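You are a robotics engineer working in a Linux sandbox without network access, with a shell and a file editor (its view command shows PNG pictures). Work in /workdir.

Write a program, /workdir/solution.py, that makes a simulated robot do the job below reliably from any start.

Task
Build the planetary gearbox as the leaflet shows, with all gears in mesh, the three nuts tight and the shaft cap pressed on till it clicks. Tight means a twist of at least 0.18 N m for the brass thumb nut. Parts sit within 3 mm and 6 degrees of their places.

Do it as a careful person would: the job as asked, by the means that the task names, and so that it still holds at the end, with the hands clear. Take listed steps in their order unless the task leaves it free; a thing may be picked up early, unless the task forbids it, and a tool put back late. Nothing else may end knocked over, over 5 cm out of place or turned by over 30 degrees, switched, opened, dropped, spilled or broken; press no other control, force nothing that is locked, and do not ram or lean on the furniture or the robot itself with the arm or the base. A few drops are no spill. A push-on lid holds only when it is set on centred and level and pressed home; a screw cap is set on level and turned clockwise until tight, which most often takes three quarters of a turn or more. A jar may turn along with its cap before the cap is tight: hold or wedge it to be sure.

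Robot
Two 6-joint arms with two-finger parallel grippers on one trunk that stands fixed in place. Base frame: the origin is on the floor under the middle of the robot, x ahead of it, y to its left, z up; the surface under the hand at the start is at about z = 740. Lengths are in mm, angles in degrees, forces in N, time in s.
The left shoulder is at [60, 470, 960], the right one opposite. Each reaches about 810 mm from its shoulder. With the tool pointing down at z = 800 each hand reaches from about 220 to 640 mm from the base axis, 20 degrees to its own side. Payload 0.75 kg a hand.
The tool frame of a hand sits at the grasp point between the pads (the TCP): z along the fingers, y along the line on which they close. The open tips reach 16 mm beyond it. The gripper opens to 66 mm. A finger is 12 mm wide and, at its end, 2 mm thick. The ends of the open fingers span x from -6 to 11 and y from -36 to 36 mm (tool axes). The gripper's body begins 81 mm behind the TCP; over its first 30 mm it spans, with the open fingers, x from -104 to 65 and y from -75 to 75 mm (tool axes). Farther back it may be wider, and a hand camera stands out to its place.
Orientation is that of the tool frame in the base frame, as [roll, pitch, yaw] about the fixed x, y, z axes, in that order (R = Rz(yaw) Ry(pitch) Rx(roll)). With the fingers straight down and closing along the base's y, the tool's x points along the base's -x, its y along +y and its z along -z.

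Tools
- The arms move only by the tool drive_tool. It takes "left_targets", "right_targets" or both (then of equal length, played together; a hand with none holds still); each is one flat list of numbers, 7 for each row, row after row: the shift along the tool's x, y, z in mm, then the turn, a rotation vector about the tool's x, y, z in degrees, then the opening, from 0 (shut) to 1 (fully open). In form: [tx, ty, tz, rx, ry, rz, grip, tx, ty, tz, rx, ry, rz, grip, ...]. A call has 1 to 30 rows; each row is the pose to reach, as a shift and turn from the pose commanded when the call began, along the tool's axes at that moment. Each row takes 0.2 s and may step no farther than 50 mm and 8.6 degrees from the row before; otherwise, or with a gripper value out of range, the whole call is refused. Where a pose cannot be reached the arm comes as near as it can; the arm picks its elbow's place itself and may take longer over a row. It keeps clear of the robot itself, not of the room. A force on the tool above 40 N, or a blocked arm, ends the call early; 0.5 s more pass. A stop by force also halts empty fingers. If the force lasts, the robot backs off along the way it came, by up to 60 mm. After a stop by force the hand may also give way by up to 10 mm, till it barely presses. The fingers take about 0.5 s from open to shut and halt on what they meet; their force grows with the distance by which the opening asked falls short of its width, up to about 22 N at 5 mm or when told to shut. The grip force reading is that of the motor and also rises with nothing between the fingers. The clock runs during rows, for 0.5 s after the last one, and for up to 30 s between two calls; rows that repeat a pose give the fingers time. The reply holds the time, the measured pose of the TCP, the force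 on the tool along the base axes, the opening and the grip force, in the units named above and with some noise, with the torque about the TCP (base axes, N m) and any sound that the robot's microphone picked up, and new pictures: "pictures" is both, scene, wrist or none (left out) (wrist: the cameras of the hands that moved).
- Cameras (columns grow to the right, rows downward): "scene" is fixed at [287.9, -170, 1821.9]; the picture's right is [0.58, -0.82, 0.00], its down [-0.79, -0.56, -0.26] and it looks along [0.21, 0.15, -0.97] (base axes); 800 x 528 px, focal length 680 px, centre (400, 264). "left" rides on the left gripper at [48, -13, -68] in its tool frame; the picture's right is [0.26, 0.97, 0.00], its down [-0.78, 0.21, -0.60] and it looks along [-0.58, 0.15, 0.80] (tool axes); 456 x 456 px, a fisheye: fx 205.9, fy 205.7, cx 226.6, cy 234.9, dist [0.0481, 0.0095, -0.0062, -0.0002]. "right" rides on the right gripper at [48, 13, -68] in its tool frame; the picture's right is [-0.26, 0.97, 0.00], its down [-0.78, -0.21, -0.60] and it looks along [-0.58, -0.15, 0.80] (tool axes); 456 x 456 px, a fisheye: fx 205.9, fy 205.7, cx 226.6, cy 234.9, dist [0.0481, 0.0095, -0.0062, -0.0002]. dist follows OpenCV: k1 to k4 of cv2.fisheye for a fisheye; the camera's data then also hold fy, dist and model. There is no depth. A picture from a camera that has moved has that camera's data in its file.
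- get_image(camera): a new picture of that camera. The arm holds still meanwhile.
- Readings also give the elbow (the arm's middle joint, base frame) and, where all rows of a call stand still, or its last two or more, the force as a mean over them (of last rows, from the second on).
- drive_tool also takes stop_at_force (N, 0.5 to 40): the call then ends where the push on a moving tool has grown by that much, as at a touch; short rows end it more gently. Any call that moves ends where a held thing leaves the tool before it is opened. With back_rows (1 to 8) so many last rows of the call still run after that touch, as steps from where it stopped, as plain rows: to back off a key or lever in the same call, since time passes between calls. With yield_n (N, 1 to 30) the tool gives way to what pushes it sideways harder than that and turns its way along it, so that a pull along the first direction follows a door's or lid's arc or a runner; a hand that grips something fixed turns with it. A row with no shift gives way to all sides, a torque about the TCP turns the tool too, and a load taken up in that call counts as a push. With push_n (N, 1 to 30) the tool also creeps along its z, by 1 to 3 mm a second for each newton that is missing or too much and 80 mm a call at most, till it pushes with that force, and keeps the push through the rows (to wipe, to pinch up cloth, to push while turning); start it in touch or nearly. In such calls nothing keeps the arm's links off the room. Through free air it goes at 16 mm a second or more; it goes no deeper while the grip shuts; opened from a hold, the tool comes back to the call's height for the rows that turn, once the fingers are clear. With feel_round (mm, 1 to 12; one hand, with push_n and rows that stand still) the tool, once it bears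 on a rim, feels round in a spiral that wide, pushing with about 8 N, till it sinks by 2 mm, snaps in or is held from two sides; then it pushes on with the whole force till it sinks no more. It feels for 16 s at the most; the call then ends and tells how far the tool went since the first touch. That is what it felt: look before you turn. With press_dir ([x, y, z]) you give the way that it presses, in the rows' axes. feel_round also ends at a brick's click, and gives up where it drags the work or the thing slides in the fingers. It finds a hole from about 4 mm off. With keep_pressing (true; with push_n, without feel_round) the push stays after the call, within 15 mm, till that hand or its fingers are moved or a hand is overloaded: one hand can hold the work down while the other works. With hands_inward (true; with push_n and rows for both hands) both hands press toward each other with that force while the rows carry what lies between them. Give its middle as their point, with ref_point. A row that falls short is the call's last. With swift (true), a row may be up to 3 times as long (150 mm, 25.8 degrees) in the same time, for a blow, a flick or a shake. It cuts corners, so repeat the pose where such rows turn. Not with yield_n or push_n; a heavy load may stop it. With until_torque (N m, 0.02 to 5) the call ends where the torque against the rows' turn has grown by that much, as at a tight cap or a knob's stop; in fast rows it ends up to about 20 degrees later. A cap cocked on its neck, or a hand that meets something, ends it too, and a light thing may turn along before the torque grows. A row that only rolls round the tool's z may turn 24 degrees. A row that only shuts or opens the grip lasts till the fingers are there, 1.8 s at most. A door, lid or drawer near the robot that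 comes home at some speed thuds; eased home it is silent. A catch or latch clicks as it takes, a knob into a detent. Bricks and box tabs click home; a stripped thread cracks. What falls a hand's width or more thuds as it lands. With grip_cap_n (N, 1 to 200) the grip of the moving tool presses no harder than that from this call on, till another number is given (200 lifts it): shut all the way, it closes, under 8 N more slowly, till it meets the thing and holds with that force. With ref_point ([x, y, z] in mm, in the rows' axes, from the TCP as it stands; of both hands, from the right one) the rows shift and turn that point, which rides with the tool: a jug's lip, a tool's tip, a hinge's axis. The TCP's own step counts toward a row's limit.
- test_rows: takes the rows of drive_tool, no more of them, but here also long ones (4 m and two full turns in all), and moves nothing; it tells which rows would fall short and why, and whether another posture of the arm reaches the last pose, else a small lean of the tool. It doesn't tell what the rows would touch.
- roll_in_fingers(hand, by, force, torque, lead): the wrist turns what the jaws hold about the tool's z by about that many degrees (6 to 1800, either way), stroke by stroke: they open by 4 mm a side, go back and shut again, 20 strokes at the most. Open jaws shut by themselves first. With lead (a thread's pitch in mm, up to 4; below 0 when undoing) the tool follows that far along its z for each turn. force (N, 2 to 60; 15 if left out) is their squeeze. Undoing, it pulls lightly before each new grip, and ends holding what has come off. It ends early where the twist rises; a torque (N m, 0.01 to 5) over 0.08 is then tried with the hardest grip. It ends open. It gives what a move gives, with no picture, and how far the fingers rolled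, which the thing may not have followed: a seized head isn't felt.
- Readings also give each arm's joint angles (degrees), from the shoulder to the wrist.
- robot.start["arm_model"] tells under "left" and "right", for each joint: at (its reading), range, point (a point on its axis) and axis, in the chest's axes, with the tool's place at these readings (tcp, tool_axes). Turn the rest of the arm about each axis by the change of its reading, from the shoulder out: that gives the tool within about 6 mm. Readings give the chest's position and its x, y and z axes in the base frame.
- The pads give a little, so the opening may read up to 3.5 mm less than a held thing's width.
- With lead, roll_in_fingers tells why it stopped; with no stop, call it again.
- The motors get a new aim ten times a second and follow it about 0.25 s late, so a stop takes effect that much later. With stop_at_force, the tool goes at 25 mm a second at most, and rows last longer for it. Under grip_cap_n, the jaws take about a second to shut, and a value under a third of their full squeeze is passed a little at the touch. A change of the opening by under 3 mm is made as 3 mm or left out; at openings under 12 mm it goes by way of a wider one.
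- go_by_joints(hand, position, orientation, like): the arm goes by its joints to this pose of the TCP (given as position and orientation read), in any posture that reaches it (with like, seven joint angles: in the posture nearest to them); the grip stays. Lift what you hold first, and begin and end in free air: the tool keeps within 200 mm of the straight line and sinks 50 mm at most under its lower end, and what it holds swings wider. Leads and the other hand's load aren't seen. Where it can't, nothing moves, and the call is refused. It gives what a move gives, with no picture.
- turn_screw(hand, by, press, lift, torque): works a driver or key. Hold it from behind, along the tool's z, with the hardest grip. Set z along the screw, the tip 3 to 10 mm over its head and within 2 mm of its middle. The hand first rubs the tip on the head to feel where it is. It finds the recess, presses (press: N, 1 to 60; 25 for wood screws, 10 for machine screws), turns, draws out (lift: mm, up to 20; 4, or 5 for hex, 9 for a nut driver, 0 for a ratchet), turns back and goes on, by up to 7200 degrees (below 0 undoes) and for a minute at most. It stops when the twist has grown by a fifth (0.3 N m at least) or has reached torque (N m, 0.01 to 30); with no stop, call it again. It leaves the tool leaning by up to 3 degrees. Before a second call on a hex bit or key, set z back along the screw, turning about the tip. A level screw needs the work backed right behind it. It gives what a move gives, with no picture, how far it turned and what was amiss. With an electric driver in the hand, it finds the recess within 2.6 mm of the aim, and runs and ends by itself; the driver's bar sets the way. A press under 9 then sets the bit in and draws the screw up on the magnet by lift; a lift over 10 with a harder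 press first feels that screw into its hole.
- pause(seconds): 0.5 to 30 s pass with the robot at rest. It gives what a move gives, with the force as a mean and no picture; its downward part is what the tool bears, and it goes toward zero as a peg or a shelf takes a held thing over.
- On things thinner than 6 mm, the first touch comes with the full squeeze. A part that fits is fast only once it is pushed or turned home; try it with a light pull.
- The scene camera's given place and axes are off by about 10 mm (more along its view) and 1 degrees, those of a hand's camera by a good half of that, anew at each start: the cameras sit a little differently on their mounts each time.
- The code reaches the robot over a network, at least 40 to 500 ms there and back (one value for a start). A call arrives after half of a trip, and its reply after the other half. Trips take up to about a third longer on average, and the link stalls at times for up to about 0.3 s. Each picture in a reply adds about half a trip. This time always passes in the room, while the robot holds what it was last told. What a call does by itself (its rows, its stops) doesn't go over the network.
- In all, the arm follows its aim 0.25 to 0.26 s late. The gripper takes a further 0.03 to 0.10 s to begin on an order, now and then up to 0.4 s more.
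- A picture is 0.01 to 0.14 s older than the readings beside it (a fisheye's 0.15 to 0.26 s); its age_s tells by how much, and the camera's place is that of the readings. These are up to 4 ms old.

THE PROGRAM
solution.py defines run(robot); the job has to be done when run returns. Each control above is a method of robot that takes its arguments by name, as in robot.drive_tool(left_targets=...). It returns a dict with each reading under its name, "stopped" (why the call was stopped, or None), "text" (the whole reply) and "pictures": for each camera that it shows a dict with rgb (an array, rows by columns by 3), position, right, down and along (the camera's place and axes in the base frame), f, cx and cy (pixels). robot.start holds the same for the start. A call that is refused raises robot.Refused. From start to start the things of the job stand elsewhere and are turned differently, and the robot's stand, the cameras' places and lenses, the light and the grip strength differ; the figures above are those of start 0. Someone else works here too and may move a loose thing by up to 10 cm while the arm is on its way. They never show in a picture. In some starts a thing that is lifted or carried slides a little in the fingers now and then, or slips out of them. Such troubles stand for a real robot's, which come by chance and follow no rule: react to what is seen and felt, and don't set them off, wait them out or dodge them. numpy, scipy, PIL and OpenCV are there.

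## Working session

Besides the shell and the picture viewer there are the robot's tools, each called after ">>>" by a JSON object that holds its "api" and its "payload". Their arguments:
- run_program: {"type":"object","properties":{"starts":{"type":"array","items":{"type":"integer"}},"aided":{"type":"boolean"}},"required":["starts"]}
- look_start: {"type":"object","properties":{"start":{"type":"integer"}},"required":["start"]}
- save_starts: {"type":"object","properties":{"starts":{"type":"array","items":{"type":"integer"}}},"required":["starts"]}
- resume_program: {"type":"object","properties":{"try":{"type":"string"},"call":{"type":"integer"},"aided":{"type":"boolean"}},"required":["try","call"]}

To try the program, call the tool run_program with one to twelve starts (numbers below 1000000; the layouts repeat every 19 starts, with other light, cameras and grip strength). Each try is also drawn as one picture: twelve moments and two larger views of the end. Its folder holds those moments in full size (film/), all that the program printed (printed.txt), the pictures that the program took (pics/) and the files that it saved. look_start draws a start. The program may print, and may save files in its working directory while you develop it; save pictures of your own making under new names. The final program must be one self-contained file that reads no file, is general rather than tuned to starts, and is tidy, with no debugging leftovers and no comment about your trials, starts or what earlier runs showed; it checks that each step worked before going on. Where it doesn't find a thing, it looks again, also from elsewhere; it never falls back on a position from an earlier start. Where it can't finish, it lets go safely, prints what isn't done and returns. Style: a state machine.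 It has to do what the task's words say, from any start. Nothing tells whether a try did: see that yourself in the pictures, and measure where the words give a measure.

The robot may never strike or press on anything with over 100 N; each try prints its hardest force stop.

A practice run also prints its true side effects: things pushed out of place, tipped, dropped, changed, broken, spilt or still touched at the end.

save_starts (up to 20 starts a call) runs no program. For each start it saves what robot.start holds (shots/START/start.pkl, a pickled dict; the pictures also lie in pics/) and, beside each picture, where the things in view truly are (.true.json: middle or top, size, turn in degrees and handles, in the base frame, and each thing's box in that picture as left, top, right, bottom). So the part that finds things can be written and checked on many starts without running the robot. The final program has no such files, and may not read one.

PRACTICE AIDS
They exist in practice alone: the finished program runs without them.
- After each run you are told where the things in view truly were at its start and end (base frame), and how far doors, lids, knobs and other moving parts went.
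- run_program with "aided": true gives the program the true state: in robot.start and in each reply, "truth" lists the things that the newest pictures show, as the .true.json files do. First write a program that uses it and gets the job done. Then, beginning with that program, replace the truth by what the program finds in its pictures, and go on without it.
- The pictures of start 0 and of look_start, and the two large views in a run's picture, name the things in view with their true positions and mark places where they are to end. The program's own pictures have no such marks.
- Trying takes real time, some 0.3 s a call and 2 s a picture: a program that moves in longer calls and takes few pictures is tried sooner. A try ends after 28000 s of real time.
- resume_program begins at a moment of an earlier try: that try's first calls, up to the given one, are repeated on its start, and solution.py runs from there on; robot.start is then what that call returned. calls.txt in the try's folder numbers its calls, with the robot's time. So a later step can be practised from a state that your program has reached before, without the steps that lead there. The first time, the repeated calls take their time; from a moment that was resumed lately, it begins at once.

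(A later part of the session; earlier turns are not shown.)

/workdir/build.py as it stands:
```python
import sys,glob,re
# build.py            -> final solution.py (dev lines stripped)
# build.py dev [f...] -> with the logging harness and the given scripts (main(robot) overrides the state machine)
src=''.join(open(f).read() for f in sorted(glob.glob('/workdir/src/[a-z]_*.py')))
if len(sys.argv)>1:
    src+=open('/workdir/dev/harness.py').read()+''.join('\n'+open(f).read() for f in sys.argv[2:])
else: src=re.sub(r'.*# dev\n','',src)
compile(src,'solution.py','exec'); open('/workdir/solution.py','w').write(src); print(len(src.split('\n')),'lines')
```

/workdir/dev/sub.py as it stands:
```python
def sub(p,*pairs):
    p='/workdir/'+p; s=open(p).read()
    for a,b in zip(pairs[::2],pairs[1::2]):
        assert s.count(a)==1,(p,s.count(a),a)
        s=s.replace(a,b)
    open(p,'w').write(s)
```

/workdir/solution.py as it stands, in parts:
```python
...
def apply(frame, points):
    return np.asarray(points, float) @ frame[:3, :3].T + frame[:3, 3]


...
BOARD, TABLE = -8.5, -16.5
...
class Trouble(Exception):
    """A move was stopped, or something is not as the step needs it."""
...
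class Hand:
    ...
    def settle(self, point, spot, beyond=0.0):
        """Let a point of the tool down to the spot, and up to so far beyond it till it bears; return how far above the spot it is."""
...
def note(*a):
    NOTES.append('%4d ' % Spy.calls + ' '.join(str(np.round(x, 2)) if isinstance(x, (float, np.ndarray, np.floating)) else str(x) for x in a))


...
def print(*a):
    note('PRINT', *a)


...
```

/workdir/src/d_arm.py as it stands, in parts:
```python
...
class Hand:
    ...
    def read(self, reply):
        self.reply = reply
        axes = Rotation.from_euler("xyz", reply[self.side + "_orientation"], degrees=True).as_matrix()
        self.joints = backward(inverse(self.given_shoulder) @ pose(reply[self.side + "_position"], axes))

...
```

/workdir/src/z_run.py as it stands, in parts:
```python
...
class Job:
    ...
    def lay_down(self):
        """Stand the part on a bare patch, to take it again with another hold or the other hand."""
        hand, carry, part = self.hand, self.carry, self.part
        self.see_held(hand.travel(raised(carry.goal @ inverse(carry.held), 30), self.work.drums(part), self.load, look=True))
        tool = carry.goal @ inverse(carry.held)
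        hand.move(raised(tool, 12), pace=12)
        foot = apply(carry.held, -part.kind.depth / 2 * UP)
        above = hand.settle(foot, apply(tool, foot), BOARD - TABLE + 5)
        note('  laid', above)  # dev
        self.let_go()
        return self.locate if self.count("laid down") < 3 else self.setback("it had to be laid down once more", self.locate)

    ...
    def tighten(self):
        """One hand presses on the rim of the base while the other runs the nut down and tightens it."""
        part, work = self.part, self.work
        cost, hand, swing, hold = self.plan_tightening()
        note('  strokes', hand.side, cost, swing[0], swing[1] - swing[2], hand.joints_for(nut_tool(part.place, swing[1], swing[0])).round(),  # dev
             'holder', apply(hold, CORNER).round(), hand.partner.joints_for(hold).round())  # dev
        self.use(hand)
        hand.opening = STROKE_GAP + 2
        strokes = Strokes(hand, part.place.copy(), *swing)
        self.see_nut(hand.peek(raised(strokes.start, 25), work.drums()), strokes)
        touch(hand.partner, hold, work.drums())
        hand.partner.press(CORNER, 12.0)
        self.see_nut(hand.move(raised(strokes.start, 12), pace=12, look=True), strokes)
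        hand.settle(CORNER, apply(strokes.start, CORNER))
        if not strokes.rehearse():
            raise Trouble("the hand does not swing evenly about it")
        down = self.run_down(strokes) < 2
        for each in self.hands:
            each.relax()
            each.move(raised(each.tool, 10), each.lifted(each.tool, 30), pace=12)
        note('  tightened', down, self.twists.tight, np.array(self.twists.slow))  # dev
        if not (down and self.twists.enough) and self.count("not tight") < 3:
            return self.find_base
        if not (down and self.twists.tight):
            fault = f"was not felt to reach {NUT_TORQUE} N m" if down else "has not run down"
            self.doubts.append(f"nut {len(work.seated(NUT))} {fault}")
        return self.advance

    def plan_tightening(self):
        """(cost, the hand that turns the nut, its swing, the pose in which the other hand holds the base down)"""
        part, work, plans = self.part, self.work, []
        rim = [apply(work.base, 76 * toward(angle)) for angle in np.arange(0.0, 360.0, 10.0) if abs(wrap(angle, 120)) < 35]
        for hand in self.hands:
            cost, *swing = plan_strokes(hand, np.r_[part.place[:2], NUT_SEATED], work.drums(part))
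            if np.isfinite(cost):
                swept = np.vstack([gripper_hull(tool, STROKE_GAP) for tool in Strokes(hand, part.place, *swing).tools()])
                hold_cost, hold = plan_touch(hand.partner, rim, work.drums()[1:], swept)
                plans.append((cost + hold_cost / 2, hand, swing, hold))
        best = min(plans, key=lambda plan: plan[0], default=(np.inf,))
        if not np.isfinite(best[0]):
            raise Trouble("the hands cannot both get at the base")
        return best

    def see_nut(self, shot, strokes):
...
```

```bash
cd /workdir && cat src/b_vision.py
```

```text
# --------------------------------------------------------------------------------------
# Pictures of a hand camera, and fitting the edges of a known shape to them
# --------------------------------------------------------------------------------------
FIELD_OF_VIEW = 62.0
FINGER_BODY = np.array([(-2, 0, 16), (8, 0, 16), (-2, 2, 16), (8, 2, 16), (18, 25, -36), (24, 31, -46),
                        (27, 31, -54), (29, 6, -50), (18, 5, -36), (-27, 6.7, -50), (-27, 28, -50),
                        (-34, 8, -72), (-34, 30, -72), (28, 8, -66), (28, 30, -66)], float)
FINGER_FACES = ConvexHull(FINGER_BODY).equations
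BAR = (10.0, -71.3)
HUES = {"light": (0.33, 0.34, 0.33), "teal": (-1.0, 0.5, 0.5), "yellow": (0.5, 0.5, -1.3), "red": (1.0, -1.0, 0.0),
        "blue": (-0.7, -0.3, 1.0), "green": (-0.7, 1.0, -0.3), "white": (0.0, 0.0, 1.0), "steel": (-0.9, 0.0, 1.4)}


class Lens:
    """A fisheye lens."""

    def __init__(self, picture):
        self.focal = np.array([picture["f"], picture["fy"]])
        self.centre = np.array([picture["cx"], picture["cy"]])
        self.dist = picture["dist"]
        rows, columns = np.indices(picture["rgb"].shape[:2])
        self.field = self.rays(np.dstack([columns, rows])).astype(np.float32)
        self.inside = self.field[..., 2] > np.cos(np.radians(FIELD_OF_VIEW))
        self.inside[:3] = self.inside[-3:] = self.inside[:, :3] = self.inside[:, -3:] = False

    def stretch(self, angle):
        square, k = angle * angle, self.dist
        return 1 + square * (k[0] + square * (k[1] + square * (k[2] + square * k[3])))

    def project(self, points):
        aside = np.hypot(points[..., 0], points[..., 1]) + 1e-9
        angle = np.minimum(np.arctan2(aside, points[..., 2]), 1.7)
        return (angle * self.stretch(angle) / aside)[..., None] * points[..., :2] * self.focal + self.centre

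    def rays(self, pixels):
        flat = (pixels - self.centre) / self.focal
        angle = bent = np.linalg.norm(flat, axis=-1, keepdims=True) + 1e-9
        for _ in range(6):
            angle = bent / self.stretch(angle)
        return np.concatenate([np.sin(angle) * flat / bent, np.cos(angle)], -1)


def sample(image, pixels, smooth=True):
    """The image's values at these pixels, which may have any shape."""
    flat = pixels.reshape(-1, 2).astype(np.float32)
    padded = np.resize(flat, (len(flat) // 1024 + 1, 1024, 2)) if len(flat) else np.zeros((1, 1, 2), np.float32)
    values = cv2.remap(image, padded, None, cv2.INTER_LINEAR if smooth else cv2.INTER_NEAREST)
    return values.reshape(-1, *image.shape[2:])[:len(flat)].reshape(pixels.shape[:-1] + image.shape[2:])


class Shot:
    """A picture with the joints and the opening at that moment, and where its camera was."""

    def __init__(self, rgb, lens, joints, gap):
        self.rgb, self.lens, self.joints, self.gap = rgb.astype(np.float32), lens, joints, gap
        self.camera = self.mount = self.free = None
        self.planes = {}

    def locate(self, camera, mount):
        """Set the camera's pose in the room and on the tool, and mask the fingers."""
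        self.camera, self.mount = camera, mount
        rays = self.lens.field @ np.float32(mount[:3, :3].T)
        hidden = np.uint8(~self.lens.inside | (rays[..., 2] * (mount[0, 3] - BAR[0]) < -rays[..., 0] * (BAR[1] - mount[2, 3])))
        for side in (-1, 1):
            body = apply(inverse(mount), (FINGER_BODY + (0, self.gap / 2, 0)) * (1, side, 1))
            along = np.linspace(0, 1, 12)[:, None, None, None]
            pixels = self.lens.project((body[:, None] * along + body[None] * (1 - along)).reshape(-1, 3))
            cv2.fillConvexPoly(hidden, cv2.convexHull(np.int32(np.round(pixels))), 1)
        self.free = ndimage.distance_transform_edt(hidden == 0).astype(np.float32)

    @property
    def tool(self):
        return self.camera @ inverse(self.mount)

    @property
    def eye(self):
        return self.camera[:3, 3]

    def plane(self, hue):
        if hue not in self.planes:
            self.planes[hue] = self.rgb @ np.float32(HUES[hue])
        return self.planes[hue]

    def tint(self):
        """Log red and blue against green, and a share of log green, less those of the worktop."""
        red, green, blue = np.moveaxis(np.log(self.rgb + 8), -1, 0)
        tint = np.dstack([red - green, blue - green, 0.3 * green])
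        worktop = (self.free > 3) & (tint[..., 1] < -0.12) & (abs(tint[..., 0] - 0.15) < 0.17)
        return tint - np.median(tint[worktop] if worktop.any() else tint[self.lens.inside], axis=0)

    def pixels(self, points):
        return self.lens.project((points - self.eye) @ self.camera[:3, :3])

    def sees(self, points, margin=2.0):
        return sample(self.free, self.pixels(np.asarray(points, float))) > margin

    def sees_between_fingers(self, points):
        """Which points of a held part no finger stands in front of."""
        ends = np.vstack([self.mount[:3, 3], apply(inverse(self.tool), points)])
        seen = sample(np.uint8(self.lens.inside), self.pixels(points), False) > 0
        for side in (-1, 1):
            outside = (ends * (1, side, 1) - (0, self.gap / 2 + 0.3, 0)) @ FINGER_FACES[:, :3].T + FINGER_FACES[:, 3]
            fall = outside[1:] - outside[0]
            crossing = outside[1:] / np.where(abs(fall) < 1e-9, 1e-9, fall)
            seen &= np.where(fall > 0, crossing, 0).max(1).clip(0) >= np.where(fall < 0, crossing, 1).min(1)
        return seen

    def on_level(self, pixels, height):
        """Where the rays through these pixels meet a level plane."""
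        rays = self.lens.rays(np.asarray(pixels, float)) @ self.camera[:3, :3].T
        return self.eye + rays * (height - self.eye[2]) / np.minimum(rays[..., 2:], -0.02)


def level_grid(middle, reach, step):
    """Points of a level square; rows run along y, columns along x."""
    line = np.arange(-reach, reach + step / 2, step)
    return np.dstack([*np.meshgrid(line, line), np.zeros((len(line), len(line)))]) + middle


def hidden_by(drums, eye, points):
    """Which points the upright drums (x, y, low, high, radius) hide from the eye."""
    if not len(drums):
        return np.zeros(len(points), bool)
    drums, way = np.asarray(drums, float), (eye - points)[:, None]
    rise = np.where(abs(way[..., 2]) < 1e-6, 1e-6, way[..., 2])
    ends = [(drums[:, k] + inset - points[:, 2:]) / rise for k, inset in ((2, 0.3), (3, -0.3))]
    first, last = np.maximum(np.minimum(*ends), 0), np.minimum(np.maximum(*ends), 1)
    offset = points[:, None, :2] - drums[:, :2]
    nearest = np.clip(-(offset * way[..., :2]).sum(-1) / ((way[..., :2] ** 2).sum(-1) + 1e-9), first, last)
    apart = np.linalg.norm(offset + nearest[..., None] * way[..., :2], axis=-1)
    return ((first < last) & (apart < drums[:, 4] - 0.3)).any(1)


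class Shape:
    """The edges of a thing in its own frame.

    An edge point holds: place (3), direction (3), outward (3), the drop to the lower rim that
    makes the outline on the near side, the step (1: brighter inside, -1: darker, 0: any change)
    and the hue in which it shows.
    """

    def __init__(self):
        self.points = np.zeros((0, 12))
        self.walls, self.solids, self.bulk = [], [], []

    def add(self, places, directions, outward, step, hue="light", drop=0.0):
        tail = np.tile([drop, step, list(HUES).index(hue)], (len(places), 1))
        self.points = np.vstack([self.points, np.hstack([places, np.broadcast_to(directions, places.shape),
                                                         np.broadcast_to(outward, places.shape), tail])])
        return self

    def rim(self, middle, radius, step, hue="light", drop=0.0, arc=(0, 360), spacing=1.2):
        count = int(np.clip(np.radians(arc[1] - arc[0]) * radius / spacing, 6, 160))
        angles = arc[0] + (arc[1] - arc[0]) * (np.arange(count) + 0.5) / count
        return self.add(middle + radius * toward(angles), toward(angles + 90), toward(angles), step, hue, drop)

    def line(self, start, end, outward, step, hue="light", drop=0.0, spacing=1.5):
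        start, end = np.array(start, float), np.array(end, float)
        along = np.linspace(0, 1, max(2, int(length(end - start) / spacing)))[:, None]
        return self.add(start + along * (end - start), unit(end - start), np.array(outward, float), step, hue, drop)

    def wall(self, middle, radius, drop, step, hue="light"):
        """The two straight outlines of an upright drum whose top is at the middle."""
        self.walls.append((np.array(middle, float), radius, drop, step, hue))
        return self

    def solid(self, middle, radius, drop):
        self.solids.append((middle[0], middle[1], middle[2] - drop, middle[2], radius))
        return self

    def bulge(self, middles, radius):
        """Drums with their tops at these middles, which the gripper has to keep clear of."""
        self.bulk += [(*middle, radius) for middle in np.atleast_2d(middles)]
        return self

    def join(self, other, frame):
        """Add the edges of another shape that is placed in this one's frame."""
        points = other.points.copy()
        points[:, :9] = (points[:, :9].reshape(-1, 3) @ frame[:3, :3].T).reshape(-1, 9)
        points[:, :3] += frame[:3, 3]
        self.points = np.vstack([self.points, points])
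        return self

    def seen_from(self, eye):
        """The edge points that show from this place."""
        view = Shape()
        way, drop = eye - self.points[:, :3], self.points[:, 9]
        near = (way * self.points[:, 6:9]).sum(1) > 0
        lower = self.points[(drop > 0) & (near != (way[:, 2] < -drop))]
        lower[:, 2] -= lower[:, 9]
        view.points = np.vstack([self.points[(drop == 0) | (near != (way[:, 2] > 0))], lower])
        for middle, radius, drop, step, hue in self.walls:
            apart = length((eye - middle)[:2])
            if apart > 3 * radius:
                for side in (-1, 1):
                    outward = toward(heading(eye - middle) + side * np.degrees(np.arccos(radius / apart)))
                    top = middle + radius * outward
                    view.line(top - UP, top - (drop - 1) * UP, outward, step, hue)
        return view.points[~hidden_by(self.solids, eye, view.points[:, :3])]


class LaidShape(Shape):
    """An upright shape, laid into a frame."""

    def __init__(self, upright, frame):
        super().__init__()
        self.upright, self.frame = upright, frame

    def seen_from(self, eye):
        view = Shape()
        view.points = self.upright.seen_from(apply(inverse(self.frame), eye))
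        return Shape().join(view, self.frame).points


def edge_profiles(shot, edges, frame, reach):
    """Pixels and normals of the edges, and the steepness of the picture across each of them.

    The frame leads from the edges' own axes to those of the camera.
    """
    places = apply(frame, edges[:, :3])
    pixels = shot.lens.project(places)
    along = unit(shot.lens.project(places + 0.1 * edges[:, 3:6] @ frame[:3, :3].T) - pixels)
    normals = along[:, ::-1] * (1, -1)
    outward = shot.lens.project(places + 0.1 * edges[:, 6:9] @ frame[:3, :3].T) - pixels
    normals = normals * np.where((outward * normals).sum(1) < 0, -1, 1)[:, None]
    across = np.arange(-reach - 3, reach + 3.1, 0.5)
    spots = (pixels[:, None, None] + across[:, None, None] * normals[:, None, None]
             + np.array([-0.7, 0.7])[:, None] * along[:, None, None])

    def slope(hue, chosen):
        return -2 * ndimage.gaussian_filter1d(sample(shot.plane(hue), spots[chosen]).mean(-1), 1.6, axis=1, order=1)[:, 5:-5]
    slopes = np.zeros((len(edges), len(across) - 10), np.float32)
    for step, index in np.unique(edges[:, 10:], axis=0):
        chosen, hue = (edges[:, 10:] == (step, index)).all(1), list(HUES)[int(index)]
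        slopes[chosen] = step * slope(hue, chosen) if step else np.hypot(slope(hue, chosen), slope("light", chosen) / 2)
    return pixels, normals, slopes


def match_edges(shot, edges, frame, reach):
    """For each edge point: the pixel where it truly shows, the normal there, and a weight."""
    pixels, normals, slope = edge_profiles(shot, edges, frame, reach)
    across = (np.arange(slope.shape[1]) - (slope.shape[1] - 1) / 2) / 2
    before, here, after = slope[:, :-2], slope[:, 1:-1], slope[:, 2:]
    merit = np.where((here >= before) & (here > after), here, 0) * np.exp(-(across[1:-1] / reach) ** 2)
    best = np.arange(len(edges)), merit.argmax(1)
    bend = np.minimum(before[best] - 2 * here[best] + after[best], -1e-6)
    shift = across[1:-1][best[1]] + np.clip((before[best] - after[best]) / (4 * bend), -0.3, 0.3)
    weights = np.where(merit[best] > 0, np.clip((here[best] - 1.0) / 8.0, 0, 1), 0)
    return pixels + shift[:, None] * normals, normals, weights


def edge_equations(shot, edges, frame, reach):
    """Rows that tie a twist of the edges' frame (in its own axes) to how far each edge is off."""
    found, normals, weights = match_edges(shot, edges, frame, reach)
    places = apply(frame, edges[:, :3])
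    pixels = shot.lens.project(places)
    slopes = np.stack([((shot.lens.project(places + 0.05 * frame[:3, k]) - pixels) * normals).sum(1) / 0.05
                       for k in range(3)], 1)
    return np.hstack([np.radians(np.cross(edges[:, :3], slopes)), slopes]), ((found - pixels) * normals).sum(1), weights


class Fit:
    """A fitted pose, what the edges tell of its twist, and the share of the edges that matched."""

    def __init__(self, frame, information, share, count):
        self.frame, self.information, self.share, self.count = frame, information, share, count


def best_of(fits):
    return max(fits, key=lambda fit: fit.count)


def own_twist(first, second):
    """The twist from one frame to another in the axes of the first."""
    return twist_between(np.eye(4), inverse(first) @ second)


def fit_edges(views, frame, spread, reaches, expected=None, pivot=np.eye(4)):
    """Move the frame till its edges lie on those of the pictures.

    views(frame) lists (shot, camera pose, edges); spread says how far each part of the twist may be from the
    expected frame, at a pivot that rides with it; reaches says how many pixels to search, round by round.
    """
    expected = frame if expected is None else expected
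    axes, levers = pivot[:3, :3].T, np.radians(np.cross(np.eye(3), pivot[:3, 3])).T
    scaled = np.block([[axes, 0 * axes], [axes @ levers, axes]]) / np.array(spread)[:, None]
    prior = scaled.T @ scaled
    fit = Fit(frame, np.zeros((6, 6)), 0.0, 0)
    for reach in reaches:
        parts = [edge_equations(shot, edges, inverse(camera) @ fit.frame, reach)
                 for shot, camera, edges in views(fit.frame) if len(edges)]
        if not parts:
            return Fit(fit.frame, np.zeros((6, 6)), 0.0, 0)
        rows, misses, weights = (np.concatenate(column) for column in zip(*parts))
        twist, pull = np.zeros(6), prior @ own_twist(fit.frame, expected)
        for width in (reach, reach / 2, max(reach / 4, 0.5), max(reach / 5, 0.4)):
            trusted = weights / (1 + ((misses - rows @ twist) / width) ** 2) ** 2
            information = (rows * trusted[:, None]).T @ rows
            twist = np.linalg.solve(information + prior, rows.T @ (trusted * misses) + pull)
        matched = (weights > 0.1) & (abs(misses - rows @ twist) < 0.8)
        fit = Fit(fit.frame @ nudged(np.eye(4), twist), information, float(matched.mean()), int(matched.sum()))
    return fit


def edges_in_view(shot, shape, frame, others=()):
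    """The edges of a placed shape that neither the fingers nor the other drums hide."""
    edges = shape.seen_from(apply(inverse(frame), shot.eye))
    places = apply(frame, edges[:, :3])
    seen = shot.sees(places, 3.5)
    near = np.linalg.norm(places - shot.tool[:3, 3], axis=1) < 26
    if near.any():
        seen[near] = shot.sees_between_fingers(places[near])
    return edges[seen & ~hidden_by(others, shot.eye, places)]


def fit_shape(shots, shape, frame, spread, reaches=(4, 2.5, 1.5, 1.5), others=(), **options):
    return fit_edges(lambda now: [(shot, shot.camera, edges_in_view(shot, shape, now, others)) for shot in shots],
                     frame, spread, reaches, **options)


def edge_strength(shot, shape, frame, others=()):
    """How well the picture bears out the shape's edges at this very pose."""
    edges = edges_in_view(shot, shape, frame, others)
    if len(edges) < 8:
        return 0.0
    return float(np.clip(edge_profiles(shot, edges, inverse(shot.camera) @ frame, 1)[2].max(1), -8, 12).mean())


def finger_edges(gap, eye):
    """The edges of both fingers in the tool frame that stand out against the room."""
    shape = Shape()
    for side in (-1, 1):
        def at(x, y, z):
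            return x, side * (y + gap / 2), z
        if side * eye[1] < gap / 2 - 6:
            shape.line(at(-3.0, 0.15, 13.4), at(-25.1, 6.33, -46.7), (-1, 0, 0), -1, spacing=2.7)
        shape.line(at(0.2, -0.12, 16), at(5.8, -0.12, 16), (0, 0, 1), -1, spacing=0.9)
        shape.line(at(8.18, 3.16, 13.4), at(16.8, 22.67, -30.8), (0.5, side, 0), -1, spacing=2.0)
    return shape.points


def fit_mount(shots, given):
    """Where the camera truly sits on the tool, from the fingers in pictures with several openings."""
    steps = np.arange(-24, 25, 2.0)
    shifts = np.stack(np.meshgrid(steps, steps, steps), -1).reshape(-1, 3)
    score = np.zeros(len(shifts))
    for shot in shots:
        edges = finger_edges(shot.gap, given[:3, 3])[::3]
        normals = edge_profiles(shot, edges, inverse(given), 1)[1]
        pixels = shot.lens.project((edges[:, :3] - given[:3, 3] - shifts[:, None]) @ given[:3, :3])
        soft = np.log(cv2.GaussianBlur(shot.plane("light"), (0, 0), 2) + 10)
        score += (sample(soft, pixels + 4 * normals) - sample(soft, pixels - 4 * normals)).mean(1)
    mount = shifted(given, shifts[score.argmax()])

    def views(tool):
        result = []
        for shot in shots:
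            edges = finger_edges(shot.gap, (inverse(tool) @ mount)[:3, 3])
            pixels = shot.lens.project(apply(inverse(mount) @ tool, edges[:, :3]))
            result.append((shot, mount, edges[sample(np.uint8(shot.lens.inside), pixels, False) > 0]))
        return result
    fit = fit_edges(views, np.eye(4), (0.7, 0.7, 0.7, 10, 10, 10), (6, 4, 3, 2, 2))
    fit.frame = inverse(fit.frame) @ mount
    return fit
```

```bash
cd /workdir && cat src/c_parts.py
```

```text
# --------------------------------------------------------------------------------------
# The kit. The base's frame lies in the middle of the top of its disc, x toward a socket.
# --------------------------------------------------------------------------------------
ORIGIN = np.zeros(3)
DISC_LEVEL = 756.5
BOARD, TABLE = -8.5, -16.5
DISC_RADIUS = 87.1
SOCKET_TOP, POST_TOP, STUD_TOP, LEDGE_TOP, POCKET_TOP = 12.9, 33.2, 53.1, 11.0, 9.3
SOCKETS = 36.0 * toward(np.array([0.0, 120.0, 240.0]))
POSTS = 75.1 * toward(np.array([60.0, 180.0, 300.0]))


def base_shape(outline=True, sockets=(0, 1, 2), pocket=True, ledges=True, posts=True):
    shape = Shape().bulge(ORIGIN, DISC_RADIUS).bulge(SOCKETS + 15 * UP, 8).bulge(POCKET_TOP * UP, 15)
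    shape.bulge(POSTS + POST_TOP * UP, 8).bulge(POSTS + STUD_TOP * UP, 3).bulge(0.83 * POSTS + 15 * UP, 10)
    if outline:
        shape.rim(np.zeros(3), DISC_RADIUS, -1, drop=-BOARD)
    for index, socket in enumerate(SOCKETS + SOCKET_TOP * UP):
        shape.solid(socket, 7.5, SOCKET_TOP)
        if index in sockets:
            shape.rim(socket, 4.1, -1).rim(socket, 7.8, 1, spacing=2.5)
    if pocket:
        shape.rim(POCKET_TOP * UP, 14.6, 1, spacing=3).rim(POCKET_TOP * UP, 11.8, -1, spacing=3)
    for post in POSTS:
        shape.solid(post + POST_TOP * UP, 7.8, POST_TOP).solid(post + STUD_TOP * UP, 3.0, STUD_TOP)
        if posts:
            shape.wall(post + POST_TOP * UP, 7.8, POST_TOP - LEDGE_TOP, -1)
            shape.rim(post + POST_TOP * UP, 7.8, 0, spacing=2).rim(post + STUD_TOP * UP, 2.3, 1, "white")
        if ledges:
            out, aside = unit(post), np.cross(UP, unit(post))
            front = 55.5 * out + LEDGE_TOP * UP
            shape.line(front - 6 * aside, front + 6 * aside, -out, 1)
    return shape


def find_disc(shot, level):
    """The middle of the dark disc as a picture of a roughly known camera shows it, or None."""
    grid = level_grid(shot.on_level(shot.lens.centre, level), 400, 4.0)
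    pixels = shot.pixels(grid)
    valid = np.float32((sample(shot.free, pixels) > 3) & (np.linalg.norm(grid - shot.eye, axis=-1) < 600))
    shade = np.log(sample(cv2.GaussianBlur(shot.plane("light"), (0, 0), 1.0), pixels) + 15) * valid
    offsets = level_grid(np.zeros(3), 128, 4.0)
    apart = np.linalg.norm(offsets, axis=-1)
    sector = (np.arctan2(offsets[..., 1], offsets[..., 0]) % (2 * np.pi) * 8 / (2 * np.pi)).astype(int)

    def mean(area):
        kernel = np.float32(area) / area.sum()
        seen = cv2.filter2D(valid, -1, kernel, borderType=cv2.BORDER_CONSTANT)
        total = cv2.filter2D(shade, -1, kernel, borderType=cv2.BORDER_CONSTANT)
        return np.where(seen > 0.4, total / np.maximum(seen, 0.1), np.nan)
    best = 0.25, None, None
    for scale in (0.88, 1.0, 1.14):
        radius = scale * DISC_RADIUS
        steps = np.array([mean((sector == k) & (apart > radius + 3) & (apart < radius + 22))
                          - mean((sector == k) & (apart < radius - 3) & (apart > radius - 30)) for k in range(8)])
        score = np.sort(np.where(np.isnan(steps), 0.1, steps), axis=0)[:5].mean(0)
        if score.max() > best[0]:
            best = score.max(), grid[np.unravel_index(score.argmax(), score.shape)], scale
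    return None if best[1] is None else shot.eye + (best[1] - shot.eye) / best[2]


def find_base(shot, level):
    """The base's pose in a picture of a roughly known camera, or None."""
    middle = find_disc(shot, level)
    if middle is None:
        return None
    outline, details, angles, fits = base_shape(True, (), False, False, False), base_shape(False), np.arange(-60, 60, 3.0), []
    for tilt in (ORIGIN, *4.5 * toward(np.arange(0.0, 360.0, 60.0))):
        disc = fit_shape([shot], outline, pose(middle, turn(tilt)), (0.3, 0.3, 0.01, 30, 30, 30), (10, 8, 5, 3, 2)).frame
        best = angles[np.argmax([edge_strength(shot, details, spun(disc, angle)) for angle in angles])]
        fits.append(fit_shape([shot], BASE_SHAPE, spun(disc, best), (4, 4, 4, 30, 30, 30), (4, 3, 2.5, 2, 1.5, 1.5)))
        if fits[-1].share > 0.72:
            break
    fit = best_of(fits)
    return fit if fit.share > 0.45 and fit.count > 100 else None


def add_teeth(shape, count, flank, hue, inward=False):
    """The flanks (radius, half thickness) of the teeth on a top face; one tooth points along x."""
    flank = np.array(flank, float)
    for angle in np.arange(count) * 360.0 / count:
        out, aside = toward(angle), toward(angle + 90)
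        for side in (-1, 1):
            corners = flank[:, :1] * out + side * flank[:, 1:] * aside
            shape.add((corners[1:] + corners[:-1]) / 2, unit(np.diff(corners, axis=0)), side * aside, 1, hue)
        if not inward:
            gap = toward(angle + 180 / count)
            shape.add(np.array([GEAR_ROOT * gap]), np.cross(UP, gap), gap, 1, hue)
    return shape


GEAR_ROOT = 15.6
GEAR_FLANK = ((16.4, 1.65), (17.6, 1.5), (18.6, 1.15), (19.6, 0.65))
RING_FLANK = ((52.6, 0.7), (54.0, 1.25), (55.4, 1.9))
CRANK_ARM = 40.0
DOWEL_TOPS = {end: pose(15 * toward(end) - 4 * UP, about_z(end) @ about_y(90)) for end in (0, 180)}


def dowel_shape():
    return Shape().rim(ORIGIN, 3.1, 1, "steel", spacing=0.6).solid(ORIGIN, 4.0, 30).bulge(ORIGIN, 4.0)


def fallen_shape():
    """A dowel that lies along x. Either end can become its top, and its sheen makes it look thinner than it is."""
    rod = Shape().rim(-0.5 * UP, 2.4, 1, "steel", drop=29).wall(-0.5 * UP, 2.8, 29, 1, "steel")
    return LaidShape(rod, DOWEL_TOPS[0]).bulge([(along, 0, 0) for along in (-11, -5.5, 0, 5.5, 11)], 4.0)


def bearing_shape():
    seal = -0.9 * UP
    shape = Shape().rim(seal, 9.5, 1, "blue").rim(seal, 6.0, -1, "blue")
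    return shape.rim(seal, 9.5, -1).rim(seal, 6.0, 1).solid(seal, 11.0, 6).bulge(ORIGIN, 11.0)


def planet_shape():
    shape = add_teeth(Shape(), 18, GEAR_FLANK, "teal").rim(ORIGIN, 4.2, -1, "teal")
    return shape.solid(ORIGIN, 17.0, 14).bulge(ORIGIN, 20.0)


def sun_shape():
    shape = add_teeth(Shape(), 18, GEAR_FLANK, "yellow").solid(ORIGIN, 17.0, 14).solid(31 * UP, 7.0, 31)
    shape.rim(39 * UP, 3.1, 1, "steel", spacing=0.8).solid(39 * UP, 4.0, 8)
    return shape.bulge(ORIGIN, 20.0).bulge(31 * UP, 7.0).bulge(39 * UP, 4.0)


def ring_shape():
    shape = add_teeth(Shape(), 54, RING_FLANK, "red", True).rim(ORIGIN, 64.0, 1, "red", drop=14)
    for middle in 58.2 * toward(np.arange(0.0, 360.0, 7.5)):
        shape.solid(middle, 5.6, 14).bulge(middle, 6.0)
    return shape


def cover_shape():
    shape = Shape().rim(ORIGIN, 7.6, -1, "white")
    for angle in (0.0, 120.0, 240.0):
        out, aside = toward(angle), toward(angle + 90)
        shape.rim(ORIGIN, 17.0, 1, "white", arc=(angle + 34, angle + 86))
        shape.rim(75 * out, 11.0, 1, "white", arc=(angle - 125, angle + 125)).rim(75 * out, 4.3, -1, "white")
        for along, radius in ((0, 17.0), (22, 8.0), (31, 8.0), (40, 8.0), (49, 8.0), (58, 8.0), (75, 11.0)):
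            shape.solid(along * out, radius, 10).bulge(along * out, radius)
        for side in (-1, 1):
            shape.line(18 * out + side * 8 * aside, 63 * out + side * 8 * aside, side * aside, 1, "white", spacing=2.5)
    return shape


def nut_shape():
    shape = Shape().rim(ORIGIN, 13.0, 0, "yellow", drop=8.7).rim(ORIGIN, 3.35, -1, spacing=0.8)
    return shape.solid(ORIGIN, 13.0, 9).bulge(ORIGIN, 13.0)


def crank_shape():
    shape = Shape().rim(ORIGIN, 13.15, 1, "green", drop=6, arc=(35, 325))
    for angle in np.arange(0.0, 360.0, 60.0):
        out, aside = toward(angle), toward(angle + 90)
        shape.line(6.1 * out - 2.4 * aside, 6.1 * out + 2.4 * aside, out, -1, "green", spacing=1.1)
    for side in (-1, 1):
        shape.line((15, 6.9 * side, 0), (31, 6.9 * side, 0), (0, side, 0), 1, "green", drop=6)
    for along, radius in ((0, 13.0), (18, 7.0), (28, 7.0)):
        shape.solid((along, 0, 0), radius, 8).bulge((along, 0, 0), radius)
    handle = np.array([CRANK_ARM, 0.0, 24.0])
    return shape.rim(handle, 7.5, -1, drop=22.6).wall(handle, 7.5, 20, -1).solid(handle, 7.5, 24).bulge(handle, 7.5)


def cap_shape():
    shape = Shape().rim(ORIGIN, 9.2, 1, "red", drop=14, spacing=1.0).wall(ORIGIN, 9.2, 14, 1, "red")
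    return shape.rim(-15 * UP, 4.2, -1, spacing=0.8).solid(ORIGIN, 9.2, 15).bulge(ORIGIN, 9.5)


CORNER = np.array([-2.0, 0.0, 16.0])
LEANS = (22, 28, 33, 37, 41, 44, 47, 50)
ALL_ROUND = np.arange(0.0, 360.0, 5.0)


class Hold:
    """The tool's pose in the frame of a part, with the corner of the fingers a little beyond a point of it.

    wobble is what it costs to seat the part in a hold that lets it pivot.
    """

    def __init__(self, point, azimuth, lean, width, cost=0.0, beyond=1.0, wobble=0.0):
        self.point, self.azimuth, self.lean, self.width = np.array(point, float), azimuth, lean, width
        self.cost, self.wobble = cost, wobble
        axes = tool_axes(azimuth, lean)
        self.tool = pose(self.point + beyond * toward(azimuth) - axes @ CORNER, axes)


def holds(point, width, azimuths=ALL_ROUND, leans=LEANS, cost=lambda azimuth: 0.0, **options):
    return [Hold(point, azimuth, lean, width, cost(azimuth), **options) for azimuth in azimuths for lean in leans]


class Kind:
    """A sort of part: how far it reaches below its frame, and after what turn it looks the same (0: any)."""

    def __init__(self, name, shape, depth, period, ways):
        self.name, self.shape, self.depth, self.period, self.holds = name, shape, depth, period, ways
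        self.tools = np.array([hold.tool for hold in ways])
        bulk = np.array(shape.bulk)
        self.radius = float((np.hypot(bulk[:, 0], bulk[:, 1]) + bulk[:, 3]).max())
        self.outline = np.vstack([(x, y, level) + radius * toward(ALL_ROUND[::9])
                                  for x, y, top, radius in bulk for level in (top, -depth)])


BASE_SHAPE = base_shape()
DOWEL = Kind("dowel", dowel_shape(), 30, 0, holds(-14 * UP, 8))
FALLEN = Kind("fallen dowel", fallen_shape(), 8, 180, holds(-0.5 * UP, 8, (0, 180), (-41, -44, -47), beyond=-1.0)
              + holds(-6.8 * UP, 30, (90, 270), (22, 37), beyond=-2.0, wobble=np.inf)
              + [Hold((along, 0, -6.8), end + askew, lean, 8, abs(along) / 5 + (askew / 12) ** 2, -2.0, np.inf)
                 for along in (-11, 0, 11) for end in (0, 180) for askew in (-30, -15, 0, 15, 30) for lean in (11, 24, 37)])
BEARING = Kind("bearing", bearing_shape(), 7, 0, holds(-2.7 * UP, 22))
SUN = Kind("sun gear", sun_shape(), 22, 20, holds(5 * UP, 14))
PLANET = Kind("planet gear", planet_shape(), 14, 20, holds(-9 * UP, 39.5, cost=lambda azimuth: abs(wrap(azimuth, 20)) / 8))
RING = Kind("ring gear", ring_shape(), 14, 360 / 54, [hold for angle in np.arange(0.5, 54) * 360 / 54
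                                                      for hold in holds(58.2 * toward(angle) - 7 * UP, 12, (angle - 90, angle + 90))])
COVER = Kind("cover", cover_shape(), 10, 120, [hold for angle in (0.0, 120.0, 240.0)
                                               for hold in holds(32 * toward(angle) - 6 * UP, 16, (angle, angle + 180))])
NUT = Kind("nut", nut_shape(), 14, 0, holds(-6.5 * UP, 26))
CRANK = Kind("crank", crank_shape(), 8.5, 360, holds(-5.5 * UP, 26, ALL_ROUND[abs(wrap(ALL_ROUND, 180)) < 42])
             + holds((CRANK_ARM, 0, 12), 14, cost=lambda azimuth: 1.5, wobble=28.0))
CAP = Kind("cap", cap_shape(), 15, 0, holds(-6 * UP, 19) + holds(-11 * UP, 19, leans=(75, 90, 105), beyond=4.0))


class Seat:
    """A place for a part: the height of its frame there, and the rises above that at which it
    meets the rim, has gone in far enough to find its own way, and is let go."""

    def __init__(self, kind, place, top, rim, entered, free, roll=2.5):
        self.kind, self.place, self.top, self.rim, self.entered, self.free, self.roll = kind, place, top, rim, entered, free, roll
        self.period = 60 if kind is CRANK else kind.period


SEATS = ([Seat(DOWEL, socket, 31.8, 12.0, 7.0, 2.0) for socket in SOCKETS]
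         + [Seat(BEARING, ORIGIN, 12.0, 4.3, 3.2, 1.8)] + [Seat(BEARING, socket, 20.8, 18.3, 9.0, 3.0) for socket in SOCKETS]
         + [Seat(SUN, ORIGIN, 27.2, 6.0, 3.3, 1.5)] + [Seat(PLANET, socket, 27.0, 14.0, 6.8, 2.5) for socket in SOCKETS]
         + [Seat(RING, ORIGIN, 26.0, 15.0, 6.0, 2.5, 0.6), Seat(COVER, ORIGIN, 43.2, 20.0, 4.5, 1.5, 0.6)]
         + [Seat(NUT, post, 63.3, 3.9, 1.25, 0.2) for post in POSTS]
         + [Seat(CRANK, ORIGIN, 55.0, 19.5, 5.0, 1.5), Seat(CAP, ORIGIN, 73.0, 8.0, 3.5, 0.3)])


class Part:
    def __init__(self, kind, frame):
        self.kind, self.frame, self.seat = kind, frame, None
        self.failed_grips, self.carried = [], False

    @property
    def sort(self):
        """The kind of the seats that it is for."""
        return DOWEL if self.kind is FALLEN else self.kind

    @property
    def place(self):
        return self.frame[:3, 3]

    @property
    def middle(self):
        return apply(self.frame, -self.kind.depth / 2 * UP)

    @property
    def drums(self):
        if lean_of(self.frame) < 55:
            return placed_bulk(self.kind.shape, self.frame)
        along = apply(self.frame, np.linspace(-0.25, -0.75, 4)[:, None] * self.kind.depth * UP)
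        return np.c_[along + self.kind.radius * UP, np.full(4, self.kind.radius)]


def placed_bulk(shape, frame):
    """The drums (x, y, top, radius) that a placed shape fills."""
    bulk = np.array(shape.bulk)
    middles = apply(frame, bulk[:, :3])
    return np.c_[middles[:, :2], middles[:, 2] + bulk[:, 3] * np.sin(np.radians(lean_of(frame))), bulk[:, 3]]


def placed_solids(shape, frame):
    """The drums (x, y, low, high, radius) with which a placed shape hides what lies behind it."""
    return [(*apply(frame, (x, y, high))[:2], frame[2, 3] + low, frame[2, 3] + high, radius)
            for x, y, low, high, radius in shape.solids]
```

```bash
cd /workdir && cp src_061/d_arm.py src/d_arm.py && python3 build.py && grep -n -i "note(\|# dev\|marks\|dev_\|truth\|open(\|pickle\|trial\|start [0-9]" solution.py; (python3 -m pyflakes solution.py 2>&1 | head -5); cat > /tmp/chk.py <<'E'
import ast,builtins,symtable,re,collections
src=open('/workdir/solution.py').read()
top=symtable.symtable(src,'s','exec')
glob={s.get_name() for s in top.get_symbols() if s.is_assigned() or s.is_imported() or s.is_namespace()}
def walk(t):
    for s in t.get_symbols():
        if s.is_global() and s.is_referenced() and s.get_name() not in glob and not hasattr(builtins,s.get_name()): print('undefined',t.get_name(),s.get_name())
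    for c in t.get_children(): walk(c)
walk(top)
words=collections.Counter(re.findall(r'[A-Za-z_]\w*',src))
tree=ast.parse(src)
for n in ast.walk(tree):
    if isinstance(n,(ast.FunctionDef,ast.ClassDef)) and words[n.name]<2: print('unused def',n.name)
    if isinstance(n,ast.FunctionDef):
        st={x.id for x in ast.walk(n) if isinstance(x,ast.Name) and isinstance(x.ctx,ast.Store)}
        ld={x.id for x in ast.walk(n) if isinstance(x,ast.Name) and isinstance(x.ctx,ast.Load)}
        ar={a.arg for a in n.args.args}-{'self'}
        u=(st|ar)-ld-{'_'}
        if u: print('unused local',n.name,u)
for g in glob:
    if words[g]<2: print('unused global',g)
attrs=collections.Counter((x.attr,type(x.ctx).__name__) for x in ast.walk(tree) if isinstance(x,ast.Attribute))
print('write-only attrs',[a for (a,c) in attrs if c=='Store' and (a,'Load') not in attrs])
print('longest line',max(map(len,src.split('\n'))))
E
python3 /tmp/chk.py
```

```text
2379 lines
python3.13: No module named pyflakes
unused local lay_down {'above'}
unused local tighten {'cost'}
write-only attrs []
longest line 156
```

```bash
cd /workdir && python3 - <<'E'
exec(open('dev/sub.py').read())
sub('src/z_run.py',
"""        above = hand.settle(foot, apply(tool, foot), BOARD - TABLE + 5)
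        note('  laid', above)  # dev
""","""        hand.settle(foot, apply(tool, foot), BOARD - TABLE + 5)
""",
"cost, hand, swing, hold = self.plan_tightening()","hand, swing, hold = self.plan_tightening()",
"note('  strokes', hand.side, cost, swing[0]","note('  strokes', hand.side, swing[0]",
'"""(cost, the hand that turns the nut,','"""(the hand that turns the nut,',
"""            raise Trouble("the hands cannot both get at the base")
        return best
""","""            raise Trouble("the hands cannot both get at the base")
        return best[1:]
""")
E
python3 build.py && python3 /tmp/chk.py && cp -r src src_063 && cp solution.py old/solution_063.py; grep -n "plan_tightening" -A3 solution.py | head -30; df -h /workdir | tail -1; du -sh runs
```

```text
2379 lines
write-only attrs []
longest line 156
2252:        hand, swing, hold = self.plan_tightening()
2253-        self.use(hand)
2254-        hand.opening = STROKE_GAP + 2
2255-        strokes = Strokes(hand, part.place.copy(), *swing)
--
2274:    def plan_tightening(self):
2275-        """(the hand that turns the nut, its swing, the pose in which the other hand holds the base down)"""
2276-        part, work, plans = self.part, self.work, []
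2277-        rim = [apply(work.base, 76 * toward(angle)) for angle in np.arange(0.0, 360.0, 10.0) if abs(wrap(angle, 120)) < 35]
/dev/vda        252G   14G   68G  17% /
12G	runs
```

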